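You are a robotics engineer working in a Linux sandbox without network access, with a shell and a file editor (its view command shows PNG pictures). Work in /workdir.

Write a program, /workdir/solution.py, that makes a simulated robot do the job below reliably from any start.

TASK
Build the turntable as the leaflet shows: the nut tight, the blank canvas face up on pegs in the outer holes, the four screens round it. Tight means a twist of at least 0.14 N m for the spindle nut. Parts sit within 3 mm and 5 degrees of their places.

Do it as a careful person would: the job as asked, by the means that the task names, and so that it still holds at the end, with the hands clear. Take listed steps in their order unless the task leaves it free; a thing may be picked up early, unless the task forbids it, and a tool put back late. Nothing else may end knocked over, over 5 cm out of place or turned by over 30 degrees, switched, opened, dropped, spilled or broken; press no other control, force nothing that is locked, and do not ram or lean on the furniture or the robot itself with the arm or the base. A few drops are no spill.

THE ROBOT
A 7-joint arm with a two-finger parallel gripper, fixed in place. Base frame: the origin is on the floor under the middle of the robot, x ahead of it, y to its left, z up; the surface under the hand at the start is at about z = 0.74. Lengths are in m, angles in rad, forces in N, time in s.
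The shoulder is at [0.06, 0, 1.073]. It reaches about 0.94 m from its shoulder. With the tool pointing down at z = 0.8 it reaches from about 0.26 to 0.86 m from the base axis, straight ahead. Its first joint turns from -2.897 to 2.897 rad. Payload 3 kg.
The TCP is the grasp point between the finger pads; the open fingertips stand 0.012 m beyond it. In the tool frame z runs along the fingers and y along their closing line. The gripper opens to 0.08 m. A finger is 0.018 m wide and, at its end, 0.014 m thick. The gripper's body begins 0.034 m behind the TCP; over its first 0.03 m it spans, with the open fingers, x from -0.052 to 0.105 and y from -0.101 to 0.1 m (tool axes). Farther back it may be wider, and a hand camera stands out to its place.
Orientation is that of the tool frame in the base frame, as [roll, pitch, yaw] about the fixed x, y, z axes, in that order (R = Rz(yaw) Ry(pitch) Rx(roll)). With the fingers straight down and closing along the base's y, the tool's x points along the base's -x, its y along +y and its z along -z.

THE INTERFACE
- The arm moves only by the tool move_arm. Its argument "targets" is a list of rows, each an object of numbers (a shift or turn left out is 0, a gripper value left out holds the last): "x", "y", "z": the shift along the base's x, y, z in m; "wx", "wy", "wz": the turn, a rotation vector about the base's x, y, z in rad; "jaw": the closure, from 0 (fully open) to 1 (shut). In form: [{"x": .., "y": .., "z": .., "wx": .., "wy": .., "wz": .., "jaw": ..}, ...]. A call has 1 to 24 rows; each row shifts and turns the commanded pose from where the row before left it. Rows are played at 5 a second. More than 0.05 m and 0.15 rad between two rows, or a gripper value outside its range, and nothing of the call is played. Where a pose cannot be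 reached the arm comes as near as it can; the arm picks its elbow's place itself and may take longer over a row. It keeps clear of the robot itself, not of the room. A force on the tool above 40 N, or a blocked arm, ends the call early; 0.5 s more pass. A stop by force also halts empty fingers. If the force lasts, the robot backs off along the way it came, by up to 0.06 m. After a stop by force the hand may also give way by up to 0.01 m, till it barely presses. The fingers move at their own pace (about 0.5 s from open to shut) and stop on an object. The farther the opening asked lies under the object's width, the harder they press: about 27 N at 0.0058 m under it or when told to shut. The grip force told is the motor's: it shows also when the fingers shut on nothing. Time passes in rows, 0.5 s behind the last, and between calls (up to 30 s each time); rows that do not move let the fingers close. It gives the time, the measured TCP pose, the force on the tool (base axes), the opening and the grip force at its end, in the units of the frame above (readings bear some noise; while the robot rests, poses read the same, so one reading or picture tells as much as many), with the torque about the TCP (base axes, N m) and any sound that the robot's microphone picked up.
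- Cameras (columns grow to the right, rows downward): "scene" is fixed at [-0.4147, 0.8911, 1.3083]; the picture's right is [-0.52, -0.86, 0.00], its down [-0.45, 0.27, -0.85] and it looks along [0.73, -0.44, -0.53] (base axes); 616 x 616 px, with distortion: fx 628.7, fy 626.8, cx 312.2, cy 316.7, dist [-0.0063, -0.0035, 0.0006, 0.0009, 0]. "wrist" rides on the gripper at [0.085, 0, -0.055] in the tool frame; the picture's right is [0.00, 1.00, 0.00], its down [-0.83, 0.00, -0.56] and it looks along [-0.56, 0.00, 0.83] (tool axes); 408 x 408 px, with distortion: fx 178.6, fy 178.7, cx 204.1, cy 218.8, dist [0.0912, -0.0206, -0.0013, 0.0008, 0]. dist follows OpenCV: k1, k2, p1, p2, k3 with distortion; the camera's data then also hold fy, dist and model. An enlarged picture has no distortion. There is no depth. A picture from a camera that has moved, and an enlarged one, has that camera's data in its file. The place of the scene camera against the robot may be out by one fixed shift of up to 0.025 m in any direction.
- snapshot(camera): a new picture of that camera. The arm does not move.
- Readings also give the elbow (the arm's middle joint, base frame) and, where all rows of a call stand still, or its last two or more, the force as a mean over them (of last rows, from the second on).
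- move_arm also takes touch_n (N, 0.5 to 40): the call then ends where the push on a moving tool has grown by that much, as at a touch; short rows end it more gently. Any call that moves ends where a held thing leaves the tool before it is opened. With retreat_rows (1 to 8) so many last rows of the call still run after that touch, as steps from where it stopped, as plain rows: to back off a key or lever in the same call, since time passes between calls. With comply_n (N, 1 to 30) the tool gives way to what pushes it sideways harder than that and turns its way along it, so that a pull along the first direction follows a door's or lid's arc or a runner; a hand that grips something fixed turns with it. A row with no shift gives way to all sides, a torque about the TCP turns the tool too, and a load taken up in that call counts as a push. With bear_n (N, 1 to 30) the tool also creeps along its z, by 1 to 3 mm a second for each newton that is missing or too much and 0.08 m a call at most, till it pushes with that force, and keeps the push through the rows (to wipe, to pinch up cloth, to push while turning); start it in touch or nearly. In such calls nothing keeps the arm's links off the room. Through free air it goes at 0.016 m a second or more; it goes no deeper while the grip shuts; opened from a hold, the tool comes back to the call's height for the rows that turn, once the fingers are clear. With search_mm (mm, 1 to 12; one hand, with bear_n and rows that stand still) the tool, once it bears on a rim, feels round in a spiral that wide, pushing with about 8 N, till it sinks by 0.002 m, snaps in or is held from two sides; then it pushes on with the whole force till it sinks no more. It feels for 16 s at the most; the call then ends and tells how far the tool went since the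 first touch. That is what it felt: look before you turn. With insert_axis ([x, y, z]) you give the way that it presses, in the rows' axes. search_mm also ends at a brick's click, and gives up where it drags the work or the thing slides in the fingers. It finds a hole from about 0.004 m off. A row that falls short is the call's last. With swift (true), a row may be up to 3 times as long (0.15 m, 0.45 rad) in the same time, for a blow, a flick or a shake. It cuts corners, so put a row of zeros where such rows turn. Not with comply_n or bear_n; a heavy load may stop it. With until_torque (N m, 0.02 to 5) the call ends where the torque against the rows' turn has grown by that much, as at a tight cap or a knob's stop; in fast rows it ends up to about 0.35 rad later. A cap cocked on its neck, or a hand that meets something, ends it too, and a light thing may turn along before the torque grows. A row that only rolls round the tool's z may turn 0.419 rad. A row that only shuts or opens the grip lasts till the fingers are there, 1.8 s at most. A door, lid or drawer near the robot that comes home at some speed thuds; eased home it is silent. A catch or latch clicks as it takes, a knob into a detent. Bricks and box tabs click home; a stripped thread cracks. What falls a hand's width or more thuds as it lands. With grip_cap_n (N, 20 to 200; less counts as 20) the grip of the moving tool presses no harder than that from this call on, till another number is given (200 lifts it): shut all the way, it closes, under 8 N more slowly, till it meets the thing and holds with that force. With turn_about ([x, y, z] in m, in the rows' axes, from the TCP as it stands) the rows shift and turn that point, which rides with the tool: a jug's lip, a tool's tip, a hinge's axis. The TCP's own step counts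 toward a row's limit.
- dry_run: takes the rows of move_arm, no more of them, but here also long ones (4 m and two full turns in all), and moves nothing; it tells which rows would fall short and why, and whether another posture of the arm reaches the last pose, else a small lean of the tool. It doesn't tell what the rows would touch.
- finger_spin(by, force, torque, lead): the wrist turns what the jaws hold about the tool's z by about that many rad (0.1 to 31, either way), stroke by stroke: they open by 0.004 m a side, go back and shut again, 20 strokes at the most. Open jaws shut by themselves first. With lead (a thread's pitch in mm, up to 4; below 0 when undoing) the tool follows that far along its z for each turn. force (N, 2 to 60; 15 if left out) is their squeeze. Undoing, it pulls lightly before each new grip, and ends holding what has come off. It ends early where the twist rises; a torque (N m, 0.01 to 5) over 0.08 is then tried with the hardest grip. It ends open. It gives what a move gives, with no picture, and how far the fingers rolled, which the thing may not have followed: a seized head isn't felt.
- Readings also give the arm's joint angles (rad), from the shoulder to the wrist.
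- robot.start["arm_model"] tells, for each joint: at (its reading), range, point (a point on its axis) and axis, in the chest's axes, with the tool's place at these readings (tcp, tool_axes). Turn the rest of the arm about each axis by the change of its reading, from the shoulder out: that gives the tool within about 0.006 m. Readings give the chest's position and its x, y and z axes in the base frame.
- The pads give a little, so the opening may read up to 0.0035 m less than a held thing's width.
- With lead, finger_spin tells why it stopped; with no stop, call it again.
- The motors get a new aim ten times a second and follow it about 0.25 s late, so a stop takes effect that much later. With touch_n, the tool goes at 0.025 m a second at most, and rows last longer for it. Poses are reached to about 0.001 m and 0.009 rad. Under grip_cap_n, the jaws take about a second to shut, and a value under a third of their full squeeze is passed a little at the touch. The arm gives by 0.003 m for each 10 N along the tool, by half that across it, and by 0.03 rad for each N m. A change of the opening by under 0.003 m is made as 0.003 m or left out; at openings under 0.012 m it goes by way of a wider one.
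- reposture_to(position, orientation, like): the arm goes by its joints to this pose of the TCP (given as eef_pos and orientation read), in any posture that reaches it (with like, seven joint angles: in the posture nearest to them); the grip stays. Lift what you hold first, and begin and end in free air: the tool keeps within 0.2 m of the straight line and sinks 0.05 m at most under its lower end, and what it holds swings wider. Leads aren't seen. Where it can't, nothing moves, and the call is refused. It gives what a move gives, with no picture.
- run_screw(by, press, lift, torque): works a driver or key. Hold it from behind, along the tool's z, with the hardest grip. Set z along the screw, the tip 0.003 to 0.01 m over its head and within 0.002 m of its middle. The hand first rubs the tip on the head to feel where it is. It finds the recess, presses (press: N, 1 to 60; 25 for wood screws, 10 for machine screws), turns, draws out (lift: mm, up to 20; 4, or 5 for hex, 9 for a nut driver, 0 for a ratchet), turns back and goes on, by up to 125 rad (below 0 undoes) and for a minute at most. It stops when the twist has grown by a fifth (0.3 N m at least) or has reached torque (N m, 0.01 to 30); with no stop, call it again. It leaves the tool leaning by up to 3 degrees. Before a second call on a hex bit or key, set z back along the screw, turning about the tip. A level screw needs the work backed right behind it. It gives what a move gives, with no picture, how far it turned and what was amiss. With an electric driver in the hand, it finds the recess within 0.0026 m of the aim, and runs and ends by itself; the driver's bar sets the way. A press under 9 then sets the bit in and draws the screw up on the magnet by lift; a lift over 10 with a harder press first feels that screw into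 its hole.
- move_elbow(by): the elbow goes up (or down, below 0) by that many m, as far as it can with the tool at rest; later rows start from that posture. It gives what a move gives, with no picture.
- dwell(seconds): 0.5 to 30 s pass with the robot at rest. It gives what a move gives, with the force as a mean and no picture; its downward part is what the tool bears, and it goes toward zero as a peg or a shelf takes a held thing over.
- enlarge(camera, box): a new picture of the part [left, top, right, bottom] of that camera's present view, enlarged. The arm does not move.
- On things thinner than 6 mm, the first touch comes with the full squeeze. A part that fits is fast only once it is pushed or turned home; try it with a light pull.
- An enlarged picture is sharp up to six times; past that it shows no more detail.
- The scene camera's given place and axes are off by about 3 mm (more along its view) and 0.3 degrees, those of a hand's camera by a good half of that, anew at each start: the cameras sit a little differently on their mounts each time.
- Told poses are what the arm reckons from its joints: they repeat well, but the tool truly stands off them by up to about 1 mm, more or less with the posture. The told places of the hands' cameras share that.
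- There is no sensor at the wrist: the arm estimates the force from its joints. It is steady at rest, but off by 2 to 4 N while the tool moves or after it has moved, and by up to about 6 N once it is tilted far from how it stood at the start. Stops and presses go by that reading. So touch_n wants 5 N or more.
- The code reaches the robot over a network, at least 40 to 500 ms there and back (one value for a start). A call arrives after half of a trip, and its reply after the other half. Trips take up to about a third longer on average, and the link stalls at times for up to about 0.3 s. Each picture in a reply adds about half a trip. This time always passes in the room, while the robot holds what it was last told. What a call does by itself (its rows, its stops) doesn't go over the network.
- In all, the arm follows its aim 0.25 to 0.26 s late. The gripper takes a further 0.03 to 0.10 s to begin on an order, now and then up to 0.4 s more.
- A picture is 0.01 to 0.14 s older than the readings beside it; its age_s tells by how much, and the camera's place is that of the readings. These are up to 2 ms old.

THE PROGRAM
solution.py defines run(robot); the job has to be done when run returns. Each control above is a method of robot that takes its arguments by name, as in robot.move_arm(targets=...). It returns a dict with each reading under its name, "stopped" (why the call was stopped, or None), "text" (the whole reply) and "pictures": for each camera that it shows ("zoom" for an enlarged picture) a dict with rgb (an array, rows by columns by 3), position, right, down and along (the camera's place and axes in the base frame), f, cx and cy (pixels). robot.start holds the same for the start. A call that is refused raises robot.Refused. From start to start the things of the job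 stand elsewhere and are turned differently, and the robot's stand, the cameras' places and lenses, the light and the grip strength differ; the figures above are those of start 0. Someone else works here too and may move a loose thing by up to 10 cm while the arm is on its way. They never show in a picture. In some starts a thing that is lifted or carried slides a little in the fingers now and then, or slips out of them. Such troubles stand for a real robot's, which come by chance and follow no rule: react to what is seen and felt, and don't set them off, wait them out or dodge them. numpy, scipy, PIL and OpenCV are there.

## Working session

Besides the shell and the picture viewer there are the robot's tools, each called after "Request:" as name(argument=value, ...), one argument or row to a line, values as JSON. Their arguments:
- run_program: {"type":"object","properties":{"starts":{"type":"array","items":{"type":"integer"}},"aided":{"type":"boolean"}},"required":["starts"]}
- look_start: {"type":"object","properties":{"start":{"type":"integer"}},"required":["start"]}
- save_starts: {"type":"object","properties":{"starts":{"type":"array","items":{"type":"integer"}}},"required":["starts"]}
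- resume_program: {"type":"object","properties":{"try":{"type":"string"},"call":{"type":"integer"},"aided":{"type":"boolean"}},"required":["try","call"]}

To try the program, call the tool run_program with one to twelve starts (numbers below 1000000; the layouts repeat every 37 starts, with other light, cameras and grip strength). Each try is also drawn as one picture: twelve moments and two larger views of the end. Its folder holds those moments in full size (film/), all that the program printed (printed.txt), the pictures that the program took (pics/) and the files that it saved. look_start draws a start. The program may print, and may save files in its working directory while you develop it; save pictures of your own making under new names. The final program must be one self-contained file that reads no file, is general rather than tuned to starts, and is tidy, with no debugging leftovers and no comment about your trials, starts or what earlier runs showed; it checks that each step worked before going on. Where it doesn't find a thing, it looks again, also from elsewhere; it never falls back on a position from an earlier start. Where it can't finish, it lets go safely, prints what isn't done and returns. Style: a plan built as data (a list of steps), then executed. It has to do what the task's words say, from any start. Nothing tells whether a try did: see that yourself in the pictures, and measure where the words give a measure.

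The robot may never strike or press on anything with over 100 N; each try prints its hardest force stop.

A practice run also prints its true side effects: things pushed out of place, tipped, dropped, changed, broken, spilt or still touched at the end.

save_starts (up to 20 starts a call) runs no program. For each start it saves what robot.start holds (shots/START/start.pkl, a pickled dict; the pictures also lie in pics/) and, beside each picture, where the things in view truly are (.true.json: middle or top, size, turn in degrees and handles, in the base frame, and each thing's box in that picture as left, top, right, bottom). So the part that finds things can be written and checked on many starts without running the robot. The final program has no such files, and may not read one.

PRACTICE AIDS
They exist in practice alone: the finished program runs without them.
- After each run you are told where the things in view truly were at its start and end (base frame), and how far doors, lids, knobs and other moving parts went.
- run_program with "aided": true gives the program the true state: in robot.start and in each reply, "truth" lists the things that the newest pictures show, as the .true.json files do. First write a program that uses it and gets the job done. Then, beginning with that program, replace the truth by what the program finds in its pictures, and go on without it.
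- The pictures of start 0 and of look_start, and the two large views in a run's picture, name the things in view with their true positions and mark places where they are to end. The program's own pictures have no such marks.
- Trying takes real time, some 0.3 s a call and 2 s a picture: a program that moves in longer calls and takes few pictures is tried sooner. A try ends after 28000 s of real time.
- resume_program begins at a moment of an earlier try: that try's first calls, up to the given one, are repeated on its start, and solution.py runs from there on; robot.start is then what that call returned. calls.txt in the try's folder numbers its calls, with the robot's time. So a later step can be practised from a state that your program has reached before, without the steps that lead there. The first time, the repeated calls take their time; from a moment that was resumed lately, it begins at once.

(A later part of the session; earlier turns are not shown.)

```bash
cd /workdir; cat src/g_handling.py
```

```text
# ---------------------------------------------------------------- looking, taking and putting

FINE = 0.55 * MM
PEGS = [f"peg {k}" for k in (1, 2, 3, 4)]
SCREENS = [f"screen {k}" for k in (1, 2, 3, 4)]
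PARTS = ["yellow arm", "orange arm", "hub", "slide ring", "nut", "collar", *PEGS]


@dataclass
class Load:
    """What the hand holds: the grip as last seen, and where the thing was taken from."""
    thing: Thing
    grip: Grip
    source: np.ndarray


def corners(thing):
    return carry(thing.pose, thing.shape.corners)


def extent(thing):
    """What a close picture takes in: a screen's near end, and so much round the nut that its lobes blur."""
    if thing.shape is SCREEN:
        return carry(thing.pose, np.r_[box((-135, -30), (0,), (0,)), box((-115, -30), (0,), (105,))])
    return carry(thing.pose, thing.shape.corners * ((3.2, 3.2, 1) if thing.shape is NUT else 1))


def differ(a, b, period, within=8 * MM):
    """Whether two poses of a thing differ by more than a survey can tell."""
    turned = abs(wrap(yaw_of(a) - yaw_of(b), period)) if period else np.linalg.norm(a[:3, 2] - b[:3, 2])
    return np.linalg.norm(at(a) - at(b)) > within or turned > 8 * DEG


class Worker:
    """Knows where things are, and moves them."""

    def __init__(self, robot):
        self.arm, self.failures = Arm(robot), (Trouble, ValueError, robot.Refused)
        self.things, self.mounted = {}, []
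        self.load = self.survey = None
        self.errand, self.left_at = ("", []), at(self.arm.tool)

    def holds(self):
        """Whether the fingers are still kept apart by the load."""
        width = self.load.grip.width
        return self.arm.width > max(width - 6 * MM, width / 3)

    def check_hold(self):
        if not self.holds():
            raise Trouble(f"the {self.load.thing.name} has left the fingers")

    def unload(self, rest):
        """Notes that the hand is empty, and where the thing should now be."""
        self.load.thing.pose, self.load, self.left_at = rest, None, at(rest)

    def others(self, *apart):
        return [t for t in self.things.values() if t not in (*apart, self.load and self.load.thing)]

    def picture(self, points, margin=8 * MM):
        """A picture of the points that knows what the load hides."""
        picture = self.arm.picture(points, margin)
        if self.load:
            picture.held = [Thing("load", self.load.thing.shape, picture.tool @ inv(self.load.grip.pose))]
        return picture

    def around(self, thing, within=0.12):
        return [t for t in self.others(thing) if t.shape is not SCREEN and distance(t, at(thing.pose)) < within]

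    def room(self, *apart):
        return Room(self.arm.chain, self.others(*apart))

    def turning(self):
        return [name for name in self.mounted if name not in ("base", "spindle", "nut", *SCREENS)]

    def group_of(self, thing):
        """The names of the things that go along with a thing."""
        racked = [name for name in SCREENS if name in self.things and name not in self.mounted]
        groups = self.turning(), self.mounted, ["canvas", "stand"]
        return next((group for group in groups if thing.name in group), [thing.name, *racked * (thing.shape is RACK)])

    def shift_all(self, names, change):
        for name in names:
            self.things[name].pose = change @ self.things[name].pose

    def travel(self, posture):
        """Goes to a posture, as low as the things on the way allow."""
        arm, load = self.arm, self.load
        room = self.room()
        points = carry(inv(load.grip.pose), load.thing.shape.skin[::5]) if load else np.zeros((1, 3))
        points = np.r_[points, points + (0, 0, 15 * MM)]
        ends = np.array([arm.joints, posture])
        tools, raised = arm.chain.forward(ends)[0], ends
        for level in tools[:, 2, 3].min() + np.arange(0, 0.3, 0.03):
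            higher = arm.chain.solve(np.array([shift(z=max(level - T[2, 3], 0)) @ T for T in tools]), raised, relax=False)
            raised = np.where(np.isnan(higher), raised, higher)
            if room.passes(np.linspace(*raised, 4 + int(np.ptp(raised, axis=0).max() * 12)), arm.width, points):
                break
        else:
            raise Trouble("there is no free way for the arm")
        arm.go(moved_to(arm.tool, at(arm.tool) + at(arm.chain.forward(raised[0])[0][0]) - at(tools[0])))
        arm.swing(raised[1])
        arm.go(tools[1], 10 * MM)

    def visit(self, *tools):
        """Goes to the easiest of the tool's poses, and returns it."""
        room = self.room()
        free = [T for T, gaps in zip(tools, room.hand_gaps(tools, 0, 0.08)) if gaps.min() > 20 * MM]
        cost, posture = min((room.reach([T], self.arm.joints) for T in free), key=lambda r: r[0], default=(0, None))
        if posture is None:
            raise Trouble("the hand cannot get to where it would look from")
        self.travel(posture)
        self.arm.play([{}])
        return min(tools, key=lambda tool: np.linalg.norm(tool - self.arm.tool))

    def look_down(self, height=0.19):
        """Brings the hand over the middle of the turntable."""
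        base = self.things["base"].pose
        self.visit(*[base @ pointing_down((0, 0, height), k * np.pi / 2) for k in range(4)])

    def look_over_table(self, offset=0.0):
        """Finds the base and all that is not yet mounted; offset turns the views to look from elsewhere."""
        pictures, azimuths = [], np.array([95, 52, 9, -34]) * DEG + offset
        for azimuth in azimuths[::1 if self.arm.joints[0] > 0.5 else -1]:
            above = moved_to(flat(0, 0, 0, azimuth), (*self.arm.chain.shoulder[:2], TABLE + 0.455))
            self.visit(pointing_down(carry(above, (0.45, 0, 0)), azimuth))
            pictures += self.arm.tiles()
        self.survey = Survey(pictures)
        self.find_turntable()
        self.find_parts()
        self.survey.shades.clear()

    def find_turntable(self):
        base = self.survey.find("base", [])
        if base is None:
            raise Trouble("the base is not found")
        if not self.mounted:
            self.things.update(base=base, spindle=Thing("spindle", SPINDLE, base.pose))
            self.mounted = ["base", "spindle"]
        before = self.things["base"].pose
        if differ(base.pose, before, np.pi / 2):
            yaw = yaw_of(before) + wrap(yaw_of(base.pose) - yaw_of(before), np.pi / 2)
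            self.shift_all(self.mounted, flat(*at(base.pose), yaw) @ inv(before))
        cross = carry(base.pose, box((-70, 70), (-70, 70), (54,)))
        self.follow_turn(max(self.survey.showing(base), key=lambda picture: picture.sees(cross).sum()), 180)

    def find_parts(self):
        """The part of the errand is looked for last, as it may have fallen on the others."""
        before, (wanted, seats) = list(self.things.values()), self.errand
        names = [name for name in ("leaflet", "holder", "rack") if name not in self.things]
        names += [name for name in ("canvas", *PARTS) if name not in self.mounted]
        names.sort(key=lambda name: (family(name) == wanted, list(KINDS).index(family(name))))
        self.things = {name: t for name, t in self.things.items() if name not in names}
        for name in names:
            last = name == names[-1] and family(name) == wanted
            thing = self.survey.find(name, self.others(), seats * last, self.left_at)
            if thing:
                same = [t for t in before if t.shape is thing.shape and t.astray == thing.astray
                        and not differ(t.pose, thing.pose, kind_of(name).period, 6 * MM)]
                self.things[name] = replace([*same, thing][0], name=name)
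        if "canvas" in self.things and "stand" not in self.things:
            self.things["stand"] = Thing("stand", STAND, self.stand_pose())

    def stand_pose(self):
        """The stand under the canvas has its long side across the way from the base."""
        canvas = self.things["canvas"].pose
        x, y, _ = carry(inv(canvas), at(self.things["base"].pose))
        return canvas @ turn(z=np.pi / 2 * (abs(x) > abs(y)))

    def locate(self, thing, pictures, spread, within=0.0, least=0.3):
        """Measures a thing in close pictures, after a search within so far round it."""
        trials, others = [replace(thing)], self.around(thing)
        if within:
            trials.append(replace(thing))
            snap(trials[1], pictures, others, within, 3 * DEG * (spread[5] > 0.05), blur=3.5)
        shares = [fit_resting(trial, pictures, spread, others) for trial in trials]
        if max(shares) < least:
            raise Trouble(f"the {thing.name} is not where it was")
        self.shift_all(self.group_of(thing), trials[np.argmax(shares)].pose @ inv(thing.pose))

    def follow_turn(self, picture, span=42):
        """The cross spins freely: finds how far it has turned since it was last seen, up to span degrees."""
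        axle, names, results = self.things["spindle"].pose, self.turning(), []
        if names:
            self.shift_all(names, shift(*(at(axle) - at(self.things[names[0]].pose))[:2]))
        steps = np.linspace(-2 * MM, 2 * MM, 7)
        moves = grid(steps, steps, 0, 0, 0, np.linspace(-3, 3, 13) * DEG)
        for angle in np.arange(-span, span + 1, 6) * DEG:
            change = axle @ turn(z=angle) @ inv(axle)
            parts = [replace(self.things[name], pose=change @ self.things[name].pose) for name in names]
            scores = sum(scan(part, [picture], moves, axle, parts, 3) for part in parts if part.shape not in (RING, COLLAR))
            if np.any(scores):
                results.append((scores.max() * (0.87 - 0.02 * abs(angle) if angle else 1), angle + moves[scores.argmax(), 5]))
        self.shift_all(names, axle @ turn(z=max(results, default=(0, 0))[1]) @ inv(axle))

    def check_neighbours(self, thing):
        """Makes sure that the loose things round a thing still lie where they were seen."""
        near = [t for t in self.around(thing, 0.17) if t.name in PARTS and t.name not in self.mounted]
        picture = near and self.arm.picture(np.concatenate([corners(t) for t in near]))
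        for other in near:
            if picture.sees(carry(other.pose, other.shape.skin), self.around(other)).mean() > 0.6:
                self.locate(other, [picture], leeway(other), 6 * MM, least=0.22)

    def sight(self, thing, tool):
        """Measures a thing from two heights over the tool's pose at it; returns the pictures."""
        relative, pictures = inv(thing.pose) @ tool, []
        for height, within in ((HOVER, 8 * MM), (0.045, 2 * MM)):
            self.arm.go(shift(z=height) @ thing.pose @ relative, 10 * MM)
            pictures.append(self.arm.picture(extent(thing), 4 * MM + within))
            self.locate(thing, pictures[-1:], leeway(thing), within)
        self.locate(thing, pictures, leeway(thing))
        return pictures

    def approach(self, thing, grip, stance):
        """Looks at the thing closely, or at the rack for a screen, and brings the open fingers round it."""
        arm, thing.pose = self.arm, stance.pose
        arm.jaws(grip.opening)
        self.travel(stance.posture)
        self.check_neighbours(thing)
        pictures = self.sight(self.things["rack"] if thing.shape is SCREEN else thing, thing.pose @ grip.pose)
        if thing.shape is PEG and lies(thing):
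            turn_cone_right(thing, pictures, self.around(thing))
            if thing.pose[:3, 2] @ stance.pose[:3, 2] < 0:
                raise Trouble("the peg lies the other way round")
        tool = thing.pose @ grip.pose
        if self.room(thing).hand_gaps([tool], grip.width, grip.opening).min() < 0.3 * MM:
            raise Trouble(f"there is no room for the fingers at the {thing.name}")
        arm.go(shift(z=np.ptp(corners(thing)[:, 2]).clip(0.015, 0.03)) @ tool, FINE)
        arm.go(tool, FINE, speed=0.03, touch_n=8)

    def take(self, thing, grip, stance):
        """Grips a thing and lifts it."""
        self.approach(thing, grip, stance)
        arm, slide = self.arm, self.room(thing).way_out(thing)
        arm.jaws(0, grip_cap_n=40)
        if not max(grip.width - 5 * MM, grip.width / 3) < arm.width < grip.width + 2 * MM:
            raise Trouble(f"the fingers did not get the {thing.name}")
        along_pads = untwist(inv(thing.pose @ grip.pose) @ arm.tool) * (1, 0, 1, 0, 1, 0)
        self.load = Load(thing, replace(grip, pose=grip.pose @ twist(along_pads)), thing.pose)
        if slide.any():
            arm.go(shift(*slide + 0.7 * MM * UP) @ arm.tool, MM, speed=0.02, touch_n=10)
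        lifted, rest = shift(z=0.03) @ arm.tool, shift(*slide) @ thing.pose
        arm.move(lifted, speed=0.05)
        if self.see_load() > 7 * MM and self.let_down(rest):
            raise Trouble(f"the {thing.name} slid in the fingers")
        arm.go(lifted, speed=0.05)

    def let_down(self, rest):
        """Lowers the load as it hangs, and lets go if it gets down to the level of its rest."""
        load = self.load
        hanging, shape = self.arm.tool @ inv(load.grip.pose), load.thing.shape
        height = carry(hanging, shape.corners)[:, 2].min() - carry(rest, shape.corners)[:, 2].min()
        if self.lower(shift(z=-height) @ hanging, force=6) > 7 * MM:
            return False
        self.release(beneath(hanging, rest))
        return True

    def see_load(self):
        """Measures how the load sits in the fingers; returns how far it has slid."""
        arm, thing, grip = self.arm, self.load.thing, self.load.grip
        self.check_hold()
        shape = pinched_canvas(arm.width + 0.05 * MM) if thing.shape is CANVAS else thing.shape
        thing = Thing(thing.name, shape, arm.tool @ inv(grip.pose))
        picture = arm.picture(extent(thing))
        thing.pose = picture.tool @ inv(grip.pose)
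        if find_in_hand(thing, picture) < 0.25:
            raise Trouble(f"the {thing.name} is not seen in the fingers")
        before, grip.pose = grip.pose, inv(thing.pose) @ picture.tool
        return np.linalg.norm(at(grip.pose) - at(before))

    def bring(self, stance, entry, aim=None, aside=0.0):
        """Carries the load to just above its entry into a seat; returns the seat's pose.

        aim measures the seat in the pictures so far and returns its pose. A load that would hide
        the seat waits so far aside for the first of them.
        """
        arm, load, seat, pictures = self.arm, self.load, stance.pose, []
        self.travel(stance.posture)
        for height, offset in ((entry + 0.04, aside), (entry + 0.01, 0)):
            arm.go(shift(z=height) @ seat @ load.grip.pose @ shift(y=offset), MM)
            self.see_load()
            seat = aim(pictures) if aim else seat
        if self.room().hand_gaps([seat @ load.grip.pose], load.grip.width, load.grip.opening).min() < 0.1 * MM:
            raise Trouble(f"the {load.thing.name} has slid too far in the fingers")
        arm.go(shift(z=entry + 3 * MM) @ seat @ load.grip.pose, FINE, speed=0.025, touch_n=15)
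        return seat

    def lower(self, seat, beyond=2.5 * MM, force=7):
        """Lowers the load till it touches; returns how far above the seat that is."""
        self.arm.move(shift(z=-beyond) @ seat @ self.load.grip.pose, speed=0.02, touch_n=force)
        return self.height_over(seat)

    def height_over(self, seat):
        self.check_hold()
        return (self.arm.tool @ inv(self.load.grip.pose))[2, 3] - seat[2, 3]

    def release(self, rest):
        """Opens the fingers, at first only just, and backs off upward; rest is where the thing should then be."""
        arm, load = self.arm, self.load
        if load.thing.shape is not SCREEN:
            arm.jaws(load.grip.width + 2.5 * MM)
        arm.jaws(load.grip.opening)
        self.unload(rest)
        arm.go(shift(z=0.02) @ arm.tool, speed=0.05)
        arm.go(shift(z=0.035) @ arm.tool)

    def set_down(self, stance):
        """Puts the load on the table."""
        seat = self.bring(stance, 0.02)
        self.lower(seat, force=6)
        self.load.thing.astray = False
        self.release(seat)

    def put_back(self):
        """Lowers the load by feel where it came from."""
        arm, load = self.arm, self.load
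        stance = self.room().stance([load.source], turns_of(load.thing), load.grip, arm.joints)
        seat = stance.pose if stance else shift(z=3 * MM) @ load.source
        self.visit(shift(z=HOVER) @ seat @ load.grip.pose)
        arm.go(shift(z=0.04) @ seat @ load.grip.pose, FINE)
        self.lower(seat, force=6)
        self.release(seat)

    def move_aside(self, thing, suits):
        """Lays a thing on a free spot from which it can go on, as told by suits."""
        room, pose = self.room(thing), turn(z=yaw_of(thing.pose))
        if thing.shape is PEG and lies(thing):
            pose = turn(z=np.arctan2(thing.pose[1, 2], thing.pose[0, 2])) @ LYING
        level = TABLE - carry(pose, thing.shape.corners)[:, 2].min()
        yaws = np.arange(0, 2 * np.pi, np.pi / 4) if lies(thing) or thing.shape in (YELLOW, ORANGE) else [0]
        for spot in itertools.islice(self.survey.free_spots(self.others(thing), self.arm.chain.shoulder), 6):
            for yaw in sorted(yaws, key=lambda yaw: abs(wrap(yaw))):
                goal = moved_to(turn(z=yaw) @ pose, (*spot, level))
                laid = Thing(thing.name, thing.shape, goal)
                skin = carry(goal, thing.shape.skin)
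                if room.tree.query(skin)[0].min() > 15 * MM and self.survey.on_table(skin) and suits(laid):
                    plan = room.transfer(thing, [goal], self.arm.joints)
                    if plan:
                        self.take(thing, *plan[:2])
                        self.set_down(plan[2])
                        return True
        return False

    def drag_free(self, thing):
        """Draws a thing sideways under the shut fingertips, toward room and within reach; one that lies rolls."""
        arm, room, skin = self.arm, self.room(thing), carry(thing.pose, thing.shape.skin)

        def merit(heading):
            moved = skin + carry(turn(z=heading), (0.015, 0, 0))
            beyond = np.linalg.norm((moved.mean(0) - arm.chain.shoulder)[:2]) - 0.7
            return min(room.tree.query(moved)[0].min(), 0.03) - max(beyond, 0) / 2 + self.survey.on_table(moved)

        if thing.shape is PEG and not lies(thing) or thing.shape is SCREEN:
            return False
        far, leans = (0.012, (0,)) if lies(thing) else (0.045, (0, 25, 45))
        x, y, _ = thing.pose[:3, 2 * lies(thing)]
        heading = max(np.arctan2(y, x) + np.array([-0.5, 0.5]) * np.pi, key=merit)
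        slide = carry(turn(z=heading), (far, 0, 0))
        top = np.r_[skin.mean(0)[:2], skin[:, 2].max() + 12 * MM] - slide / 2 * lies(thing)
        arm.jaws(0)
        tool = self.visit(*[pointing_down(top + 0.06 * UP, heading + k * np.pi / 2, lean * DEG)
                            for k in range(4) for lean in leans])
        arm.go(shift(z=-0.05) @ tool, MM, touch_n=8)
        arm.move(shift(z=-0.065) @ tool, speed=0.01, touch_n=5)
        arm.move(shift(*slide * (1 + lies(thing))) @ arm.tool, speed=0.012, bear_n=7)
        thing.pose = shift(*slide) @ thing.pose
        arm.go(shift(z=0.05) @ arm.tool, speed=0.03)
        return True

    def stance_at(self, goals, thing, grip):
        stance = self.room(thing).stance(goals, turns_of(thing), grip, self.arm.joints)
        if not stance:
            raise Trouble(f"there is no way for the hand with the {thing.name}")
        return stance

    def fetch(self, thing, goals, grips=None):
        """Takes a thing so that it can go to one of the goals; returns the stance there."""
        def plan_for(candidate, *apart):
            return self.room(thing, *apart).transfer(candidate, goals, self.arm.joints, grips)

        if self.load:
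            return self.stance_at(goals, thing, self.load.grip)
        for _ in range(4):
            plan = plan_for(thing)
            if plan:
                self.take(thing, *plan[:2])
                return plan[2]
            loose = [t for t in self.around(thing) if t.name in PARTS and t.name not in self.mounted]
            loose.sort(key=lambda t: distance(t, at(thing.pose)))
            can_take = self.room(thing).transfer(thing, [thing.pose], self.arm.joints)
            if not (can_take and self.move_aside(thing, plan_for)
                    or any(self.move_aside(other, lambda laid: distance(laid, at(thing.pose)) > 0.08) for other in loose)
                    or self.drag_free(thing)):
                break
        raise Trouble(f"there is no way to take the {thing.name}")
```

```bash
cd /workdir; cat src/h_building.py src/i_canvas.py
```

```text
# ---------------------------------------------------------------- the turntable

SPINDLE_TOP = 72 * MM
ASIDE = 0.06
VIEW_OFFSETS = np.array([0, -12, 7, -21]) * DEG


class Builder(Worker):
    """The steps of the leaflet."""

    def need(self, name, seats=()):
        """The part that is to go to one of the seats next."""
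        self.errand = family(name), seats
        if name not in self.things:
            raise Trouble(f"the {name} is not found")
        return self.things[name]

    def arrived(self, thing, seats, within=4 * MM):
        """Whether the last look over the table found the part in one of its seats; if so, it is mounted."""
        for seat in seats:
            if not differ(thing.pose, seat, 0, within):
                thing.pose, thing.astray = flat(*at(seat), yaw_of(thing.pose)), False
                self.mounted.append(thing.name)
                return True
        return False

    def measure_camera(self):
        """Measures how the camera sits on the hand."""
        error, share = camera_error(self.arm.finger_pictures())
        if share < 0.25:
            raise Trouble("the fingers are not seen clearly")
        self.arm.error = error

    def find_all(self):
        """Looks over the table, and again from elsewhere while something is missing."""
        for offset in VIEW_OFFSETS[:3]:
            self.look_over_table(offset)
            if self.things.keys() >= {"leaflet", "rack", "canvas", *PARTS}:
                return

    def measure_base(self):
        """Measures the base by its posts, and by them how far the told height of the hand is off."""
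        base = self.things["base"]
        self.look_down()
        pictures = [self.arm.picture(carry(base.pose, post) + 0.03 * UP, 0.045) for post in grid(*[(-0.12, 0.12)] * 2, (0,))]
        self.locate(base, pictures, leeway(base), 6 * MM, least=0.2)
        seen = replace(base)
        fit(seen, pictures, np.r_[MM, MM, 2 * MM, 0, 0, 0], self.around(base), reaches=(4, 3, 2, 2))
        self.arm.correct_height(base.pose[2, 3] - seen.pose[2, 3])

    def aim_by(self, guide, seat):
        """Measures a mounted part anew, for a seat that goes along with it."""
        relative, turns = inv(guide.pose) @ seat, guide.name in self.turning()

        def aim(pictures):
            points = corners(guide) if turns else carry(guide.pose, [(0, 0, 0.04), (0, 0, SPINDLE_TOP)])
            middle = at(guide.pose @ relative)
            pictures.append(self.picture(np.clip(points, middle - 0.07, middle + 0.07), 8 * MM if turns else 14 * MM))
            if turns and len(pictures) == 1:
                self.follow_turn(pictures[0])
            self.locate(guide, pictures, np.r_[1.5 * MM, 1.5 * MM, 0.4 * MM, 0, 0, 0.03 * turns],
                        3 * MM * (len(pictures) == 1), least=0.22)
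            return guide.pose @ relative
        return aim

    def seat(self, stance, entry, aim, aside=0.0, beyond=2.5 * MM, short=2 * MM):
        """Lowers the load till it is at most so short of its seat; if it is held up, feels round and looks anew."""
        for _ in range(3):
            seat = self.bring(stance, entry, aim, aside)
            left = self.lower(seat, beyond)
            if left > short:
                self.arm.play([{}] * 3, bear_n=10, search_mm=2.5, insert_axis=[0, 0, -1])
                left = self.height_over(seat)
            if left < short:
                return seat
            self.arm.go(shift(z=entry + 0.02 - left) @ self.arm.tool, speed=0.04)
        raise Trouble(f"the {self.load.thing.name} does not go home")

    def sits(self, thing, seat, play=0.0, within=2.2 * MM):
        """Whether a picture shows the thing in the seat; play is how far it may lie to the side."""
        seen = Thing(thing.name, thing.shape, seat)
        picture = self.arm.picture(corners(seen) if play else extent(seen))
        others = [t for t in self.around(seen) if t is not thing]
        if play:
            snap(seen, [picture], others, play, play * 8, blur=2.5)
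        spread = np.r_[MM + play, MM + play, 2 * MM, 0.02, 0.02, 0.04 * bool(kind_of(thing.name).period)]
        share = fit(seen, [picture], spread, others)
        top = shift(z=thing.shape.corners[:, 2].max())
        off = untwist(inv(seat @ top) @ seen.pose @ top)
        return share > 0.38 and np.hypot(*off[:2]) < within and abs(off[2]) < 2.4 * MM and np.linalg.norm(off[3:]) < 4.5 * DEG

    def confirm(self, thing, **tolerance):
        """Checks that a thing sits where it was put, from up to three sides, and counts it as mounted."""
        thing.astray = False
        self.mounted.append(thing.name)
        for aside in (0, 0.03, -0.06):
            self.arm.go(shift(z=abs(aside) / 2) @ self.arm.tool @ shift(y=aside))
            if aside and thing.name in self.turning():
                self.follow_turn(self.picture(corners(thing), 0.04))
            if self.sits(thing, thing.pose, **tolerance):
                return
        self.mounted.remove(thing.name)
        raise Trouble(f"the {thing.name} does not sit right")

    def thread_on(self, name, height, guide="spindle", quarters=(0,), drop=0.0):
        """Puts a part on the spindle, at a height over the table, turned by quarters from its guide.

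        It is let go so far above its seat as drop tells, where the spindle stops the hand.
        """
        axle, guide = self.things["spindle"].pose, self.things[guide]
        seats = [flat(*at(axle) + height * UP, yaw_of(guide.pose) + k * np.pi / 2) for k in quarters]
        thing = self.need(name, seats)
        if not self.arrived(thing, seats):
            stance = self.fetch(thing, [shift(z=drop) @ seat for seat in seats])
            aim = self.aim_by(guide, stance.pose)
            seat = self.seat(stance, SPINDLE_TOP - height - drop, aim, ASIDE, 0 if drop else 2.5 * MM)
            self.release(shift(z=-drop) @ seat)
            self.confirm(thing)

    def tighten_nut(self, torque):
        """Sets the nut on the thread, unless it is there already, and spins it down."""
        arm, spindle = self.arm, self.things["spindle"]
        start, home = (spindle.pose @ shift(z=SPINDLE_TOP - depth * MM) for depth in (1, 8))
        nut = self.need("nut", [start, home])
        upright = [grip for grip in grips_for(nut) if grip.pose[2, 2] < -0.9999]
        if np.linalg.norm(at(nut.pose) - at(start @ shift(z=-3 * MM))) < 8 * MM:
            self.approach(nut, upright[0], self.stance_at([nut.pose], nut, upright[0]))
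        else:
            stance = self.fetch(nut, [start], upright)
            self.seat(stance, MM, self.aim_by(spindle, stance.pose), ASIDE)
            self.unload(start)
        nut.pose = spindle.pose @ shift(z=SPINDLE_TOP - 8 * MM)
        for _ in range(6):
            stopped = arm.note(arm.robot.finger_spin(by=20, force=15, torque=torque, lead=1.25))
            if stopped and "torque asked" in stopped:
                break
        else:
            raise Trouble("the nut does not get tight")
        arm.go(shift(z=0.045) @ arm.tool)
        self.confirm(nut)

    def holes(self):
        """The outer holes of the cross that have no peg yet, as the arm and the peg's pose in its frame."""
        seats = [(self.things[name], shift(x, 0, 24 * MM)) for name in ("yellow arm", "orange arm") for x in (-0.08, 0.08)]
        pegs = [at(self.things[name].pose) for name in PEGS if name in self.mounted]
        return [(bar, hole) for bar, hole in seats if all(np.linalg.norm(at(bar.pose @ hole) - peg) > 0.03 for peg in pegs)]

    def insert_peg(self):
        """Puts a peg in a free hole: one that lies first, else one that is easy to take."""
        holes = self.holes()
        seats = [bar.pose @ hole for bar, hole in holes]
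        loose = sorted(set(PEGS) - set(self.mounted))
        pegs = [self.need(name, seats) for name in [name for name in loose if name in self.things] or loose]
        if not any(self.arrived(peg, seats) for peg in pegs):
            pegs.sort(key=lambda peg: not lies(peg))
            plans = ((peg, self.room(peg).transfer(peg, seats, self.arm.joints)) for peg in pegs)
            peg = next((peg for peg, plan in plans if plan and plan[1].cost < 4), pegs[0])
            stance = self.fetch(peg, seats)
            self.release(self.seat(stance, 13 * MM, self.aim_by(holes[stance.goal][0], stance.pose), beyond=1.5 * MM))
            self.confirm(peg)

    def see_cross(self, span=42):
        """Looks down on the cross; returns the turn that would bring it square to the base."""
        base = self.things["base"].pose
        self.look_down()
        self.follow_turn(self.picture(carry(base, box((-100, 100), (-100, 100), (40, 90)))), span)
        return wrap(yaw_of(base) - yaw_of(self.things["yellow arm" if "yellow arm" in self.mounted else "hub"].pose), np.pi / 2)

    def square_cross(self):
        """Turns the cross square to the base, with a peg loosely between the fingers."""
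        arm, axle = self.arm, self.things["spindle"].pose
        for _ in range(3):
            angle = self.see_cross()
            if abs(angle) < 2.5 * DEG:
                return
            tools = [self.things["yellow arm"].pose @ turn(z=k * np.pi / 2) @ pointing_down((-0.089, 0, 0.026), heading)
                     for k in range(4) for heading in (0, np.pi)]
            arm.jaws(0.04)
            tool = shift(z=-0.07) @ self.visit(*[shift(z=0.07) @ tool for tool in tools])
            changes = [axle @ turn(z=share * angle) @ inv(axle) for share in np.linspace(0, 1, 6)[1:]]
            arm.go(tool, MM, touch_n=7)
            arm.jaws(25.5 * MM)
            arm.move(*[change @ tool for change in changes], speed=0.02, touch_n=10)
            self.shift_all(self.turning(), changes[-1])
            arm.jaws(0.04)
            arm.go(shift(z=0.07) @ arm.tool)
        raise Trouble("the cross does not get square to the base")

    def back_off(self):
        """Takes the hand up from whatever it was at."""
        arm, load = self.arm, self.load
        if load and not self.holds():
            self.unload(beneath(arm.tool @ inv(load.grip.pose), load.source))
        if not self.load:
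            arm.jaws(max(arm.width, 0.011) + 4 * MM)
        arm.go(shift(z=0.06) @ arm.tool, speed=0.05)

    def recover(self, attempt):
        """Frees the hand and looks over the table again, each time from elsewhere; a screen stays in the hand."""
        self.back_off()
        if self.load and self.load.thing.shape is not SCREEN:
            self.put_back()
        if not self.load:
            self.look_over_table(VIEW_OFFSETS[attempt % len(VIEW_OFFSETS)])
            self.measure_base()
            if "hub" in self.mounted:
                self.see_cross(180)

    def let_go(self):
        """Leaves the hand empty and clear: the load goes back where it came from, or else down where it is."""
        arm = self.arm
        with contextlib.suppress(*self.failures):
            self.back_off()
            if self.load:
                self.put_back()
        if self.load:
            with contextlib.suppress(*self.failures):
                arm.move(beneath(arm.tool, shift(z=TABLE + 0.015)), speed=0.03, touch_n=6)
                self.release(self.load.source)


# ---------------------------------------------------------------- the canvas

STAND_EDGE = shift(65 * MM), 19 * DEG


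def side_grip(side):
    """The tool in the canvas's frame: from -x, beside the stand, and turned out to clear the base's posts."""
    tool = from_axes((0, side, 0), (0, 0, side), (1, 0, 0), (0, 0, 0))
    return flat(-64 * MM, side * 48.5 * MM, CANVAS_THICK / 2, side * 5 * DEG) @ tool


def peg_line(grip):
    """The line on which a tipped canvas touches the two pegs that are farthest from the hand."""
    return turn(z=-np.sign(grip[1, 3]) * np.pi / 4) @ shift(60.5 * MM), 21 * DEG


def tipped(rest, hinge, share=1.0):
    """A canvas tipped from its rest by a share of the angle; a hinge is a frame and an angle about its y."""
    frame, angle = hinge
    return rest @ frame @ turn(y=share * angle) @ inv(frame)


def tipping(rest, hinge, grip, count=18):
    """The hand's poses and openings from beside a level canvas to a flat grip on the tipped one.

    The gripper's body is too wide for a level grip so near the table. So the hand comes in steeply,
    and flattens as its lower pad raises the canvas's edge.
    """
    below = -np.sign(grip[2, 1])

    def hand(share, drop=0.0, slack=2.5 * MM):
        pitch = (1 - share) * 45 * DEG
        opening = (CANVAS_THICK + 18 * MM * np.sin(pitch) + slack) / np.cos(pitch)
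        heel = tipped(rest, hinge, share) @ grip @ shift(0, below * CANVAS_THICK / 2, -6 * MM)
        return shift(z=-drop) @ heel @ turn(x=-below * pitch) @ shift(0, -below * opening / 2, 6 * MM), opening

    under, wide = hand(0, 4 * MM, 12 * MM)
    outside = shift(*-28 * MM * rest[:3, 0]) @ under
    return [(outside, wide), (under, wide), hand(0, 2 * MM, 7 * MM), *map(hand, np.linspace(0, 1, count))]


class CanvasLayer(Builder):
    """Takes the canvas from its stand to the pegs."""

    def way_cost(self, rest, hinge, grip, near):
        """What a tipping way costs, and the postures above its open and its shut end."""
        room, way = self.room(self.things["canvas"]), tipping(rest, hinge, grip, 4)
        tools = [shift(z=HOVER) @ way[0][0], *[tool for tool, _ in way], shift(z=HOVER) @ way[-1][0]]
        crowded = crowding(np.min([room.hand_gaps([tool], opening, opening, RISE[:1])[0] for tool, opening in way], axis=0))
        cost, posture = room.reach(tools, near) if np.isfinite(crowded) else (np.inf, None)
        return crowded + cost, posture

    def canvas_seat(self, quarters):
        return self.things["yellow arm"].pose @ flat(0, 0, 34 * MM, quarters * np.pi / 2)

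    def plan_canvas(self):
        """The best way to take the canvas: its pose, the grip, the arm's posture and the side of the cross."""
        plans, near = [], self.arm.joints
        for grip in map(side_grip, (-1, 1)):
            puts = [self.way_cost(self.canvas_seat(k), peg_line(grip), grip, near)[0] for k in range(4)]
            for rest in (self.stand_pose() @ turn(z=k * np.pi) for k in range(2)):
                cost, posture = self.way_cost(rest, STAND_EDGE, grip, near)
                plans.append((cost + min(puts), rest, grip, posture, np.argmin(puts)))
        cost, *plan = min(plans, key=lambda plan: plan[0])
        if np.isinf(cost):
            raise Trouble("there is no way to take the canvas")
        return plan

    def take_canvas(self, canvas, grip, posture):
        arm, (outside, opening) = self.arm, tipping(canvas.pose, STAND_EDGE, grip)[0]
        arm.jaws(opening)
        self.travel(posture)
        self.sight(canvas, outside)
        (outside, _), (under, _), *raising = tipping(canvas.pose, STAND_EDGE, grip)
        arm.go(outside, MM, touch_n=8)
        arm.go(under, MM, touch_n=8)
        arm.follow(raising, touch_n=15)
        arm.jaws(0, grip_cap_n=40)
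        if not CANVAS_THICK / 2 < arm.width < CANVAS_THICK + 3 * MM:
            raise Trouble("the fingers did not get the canvas")
        self.load = Load(canvas, Grip(grip, arm.width, 0.02), canvas.pose)
        arm.go(shift(z=0.05) @ arm.tool, speed=0.05)

    def level_canvas(self, seat, hinge):
        """Sets the tipped canvas on its hinge line, lets it down and draws the fingers out."""
        arm, load = self.arm, self.load
        if self.lower(seat, 0, force=6) > 5 * MM:
            raise Trouble("the canvas is held up")
        rest = seat @ inv(tipped(np.eye(4), hinge))
        (outside, _), *way = tipping(rest, hinge, load.grip.pose)
        self.unload(rest)
        arm.follow(way[::-1], touch_n=15)
        arm.go(outside, touch_n=8)
        arm.go(shift(z=0.07) @ arm.tool)

    def lay_canvas(self):
        seats = [self.canvas_seat(0)]
        arm, canvas = self.arm, self.need("canvas", seats)
        if self.arrived(canvas, seats, 8 * MM):
            return
        canvas.pose, grip, posture, quarters = self.plan_canvas()
        self.take_canvas(canvas, grip, posture)
        rest, hinge = self.canvas_seat(quarters), peg_line(grip)
        seat, posture = tipped(rest, hinge), self.way_cost(rest, hinge, grip, arm.joints)[1]
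        stance = Stance(0, seat, arm.chain.solve(shift(z=HOVER) @ seat @ grip, posture)[0], 0)
        guide = self.things[("orange arm", "yellow arm")[quarters % 2]]
        self.level_canvas(self.bring(stance, 16 * MM, self.aim_by(guide, seat)), hinge)
        self.mounted.append("canvas")

    def put_back(self):
        load = self.load
        if load.thing.shape is not CANVAS:
            return super().put_back()
        seat = tipped(load.source, STAND_EDGE)
        self.visit(shift(z=HOVER) @ seat @ load.grip.pose)
        self.arm.go(shift(z=0.02) @ seat @ load.grip.pose, FINE)
        return self.level_canvas(seat, STAND_EDGE)

    def nudge(self, side):
        """Pushes the canvas's -x side into line, with a finger on either side of the peg."""
        arm = self.arm
        tools = [side @ pointing_down((-84.1 * MM, 0, 16 * MM), heading) for heading in (0, np.pi)]
        back = shift(*-12 * MM * side[:3, 0])
        start = shift(z=-0.06) @ self.visit(*[shift(z=0.06) @ back @ tool for tool in tools])
        arm.go(start, FINE, touch_n=7)
        arm.move(inv(back) @ start, speed=0.02, touch_n=7)
        arm.go(back @ arm.tool)
        arm.go(shift(z=0.06) @ arm.tool)

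    def centre_canvas(self):
        """The cones leave the canvas some play: pushes it to the middle unless it is there already."""
        def centred(within):
            self.measure_base()
            self.see_cross()
            return self.sits(self.things["canvas"], self.canvas_seat(0), play=7 * MM, within=within)

        self.arm.jaws(0.07)
        if not centred(1.4 * MM):
            for k in range(4):
                self.nudge(self.canvas_seat(k))
            if not centred(2.2 * MM):
                raise Trouble("the canvas does not sit right")
```

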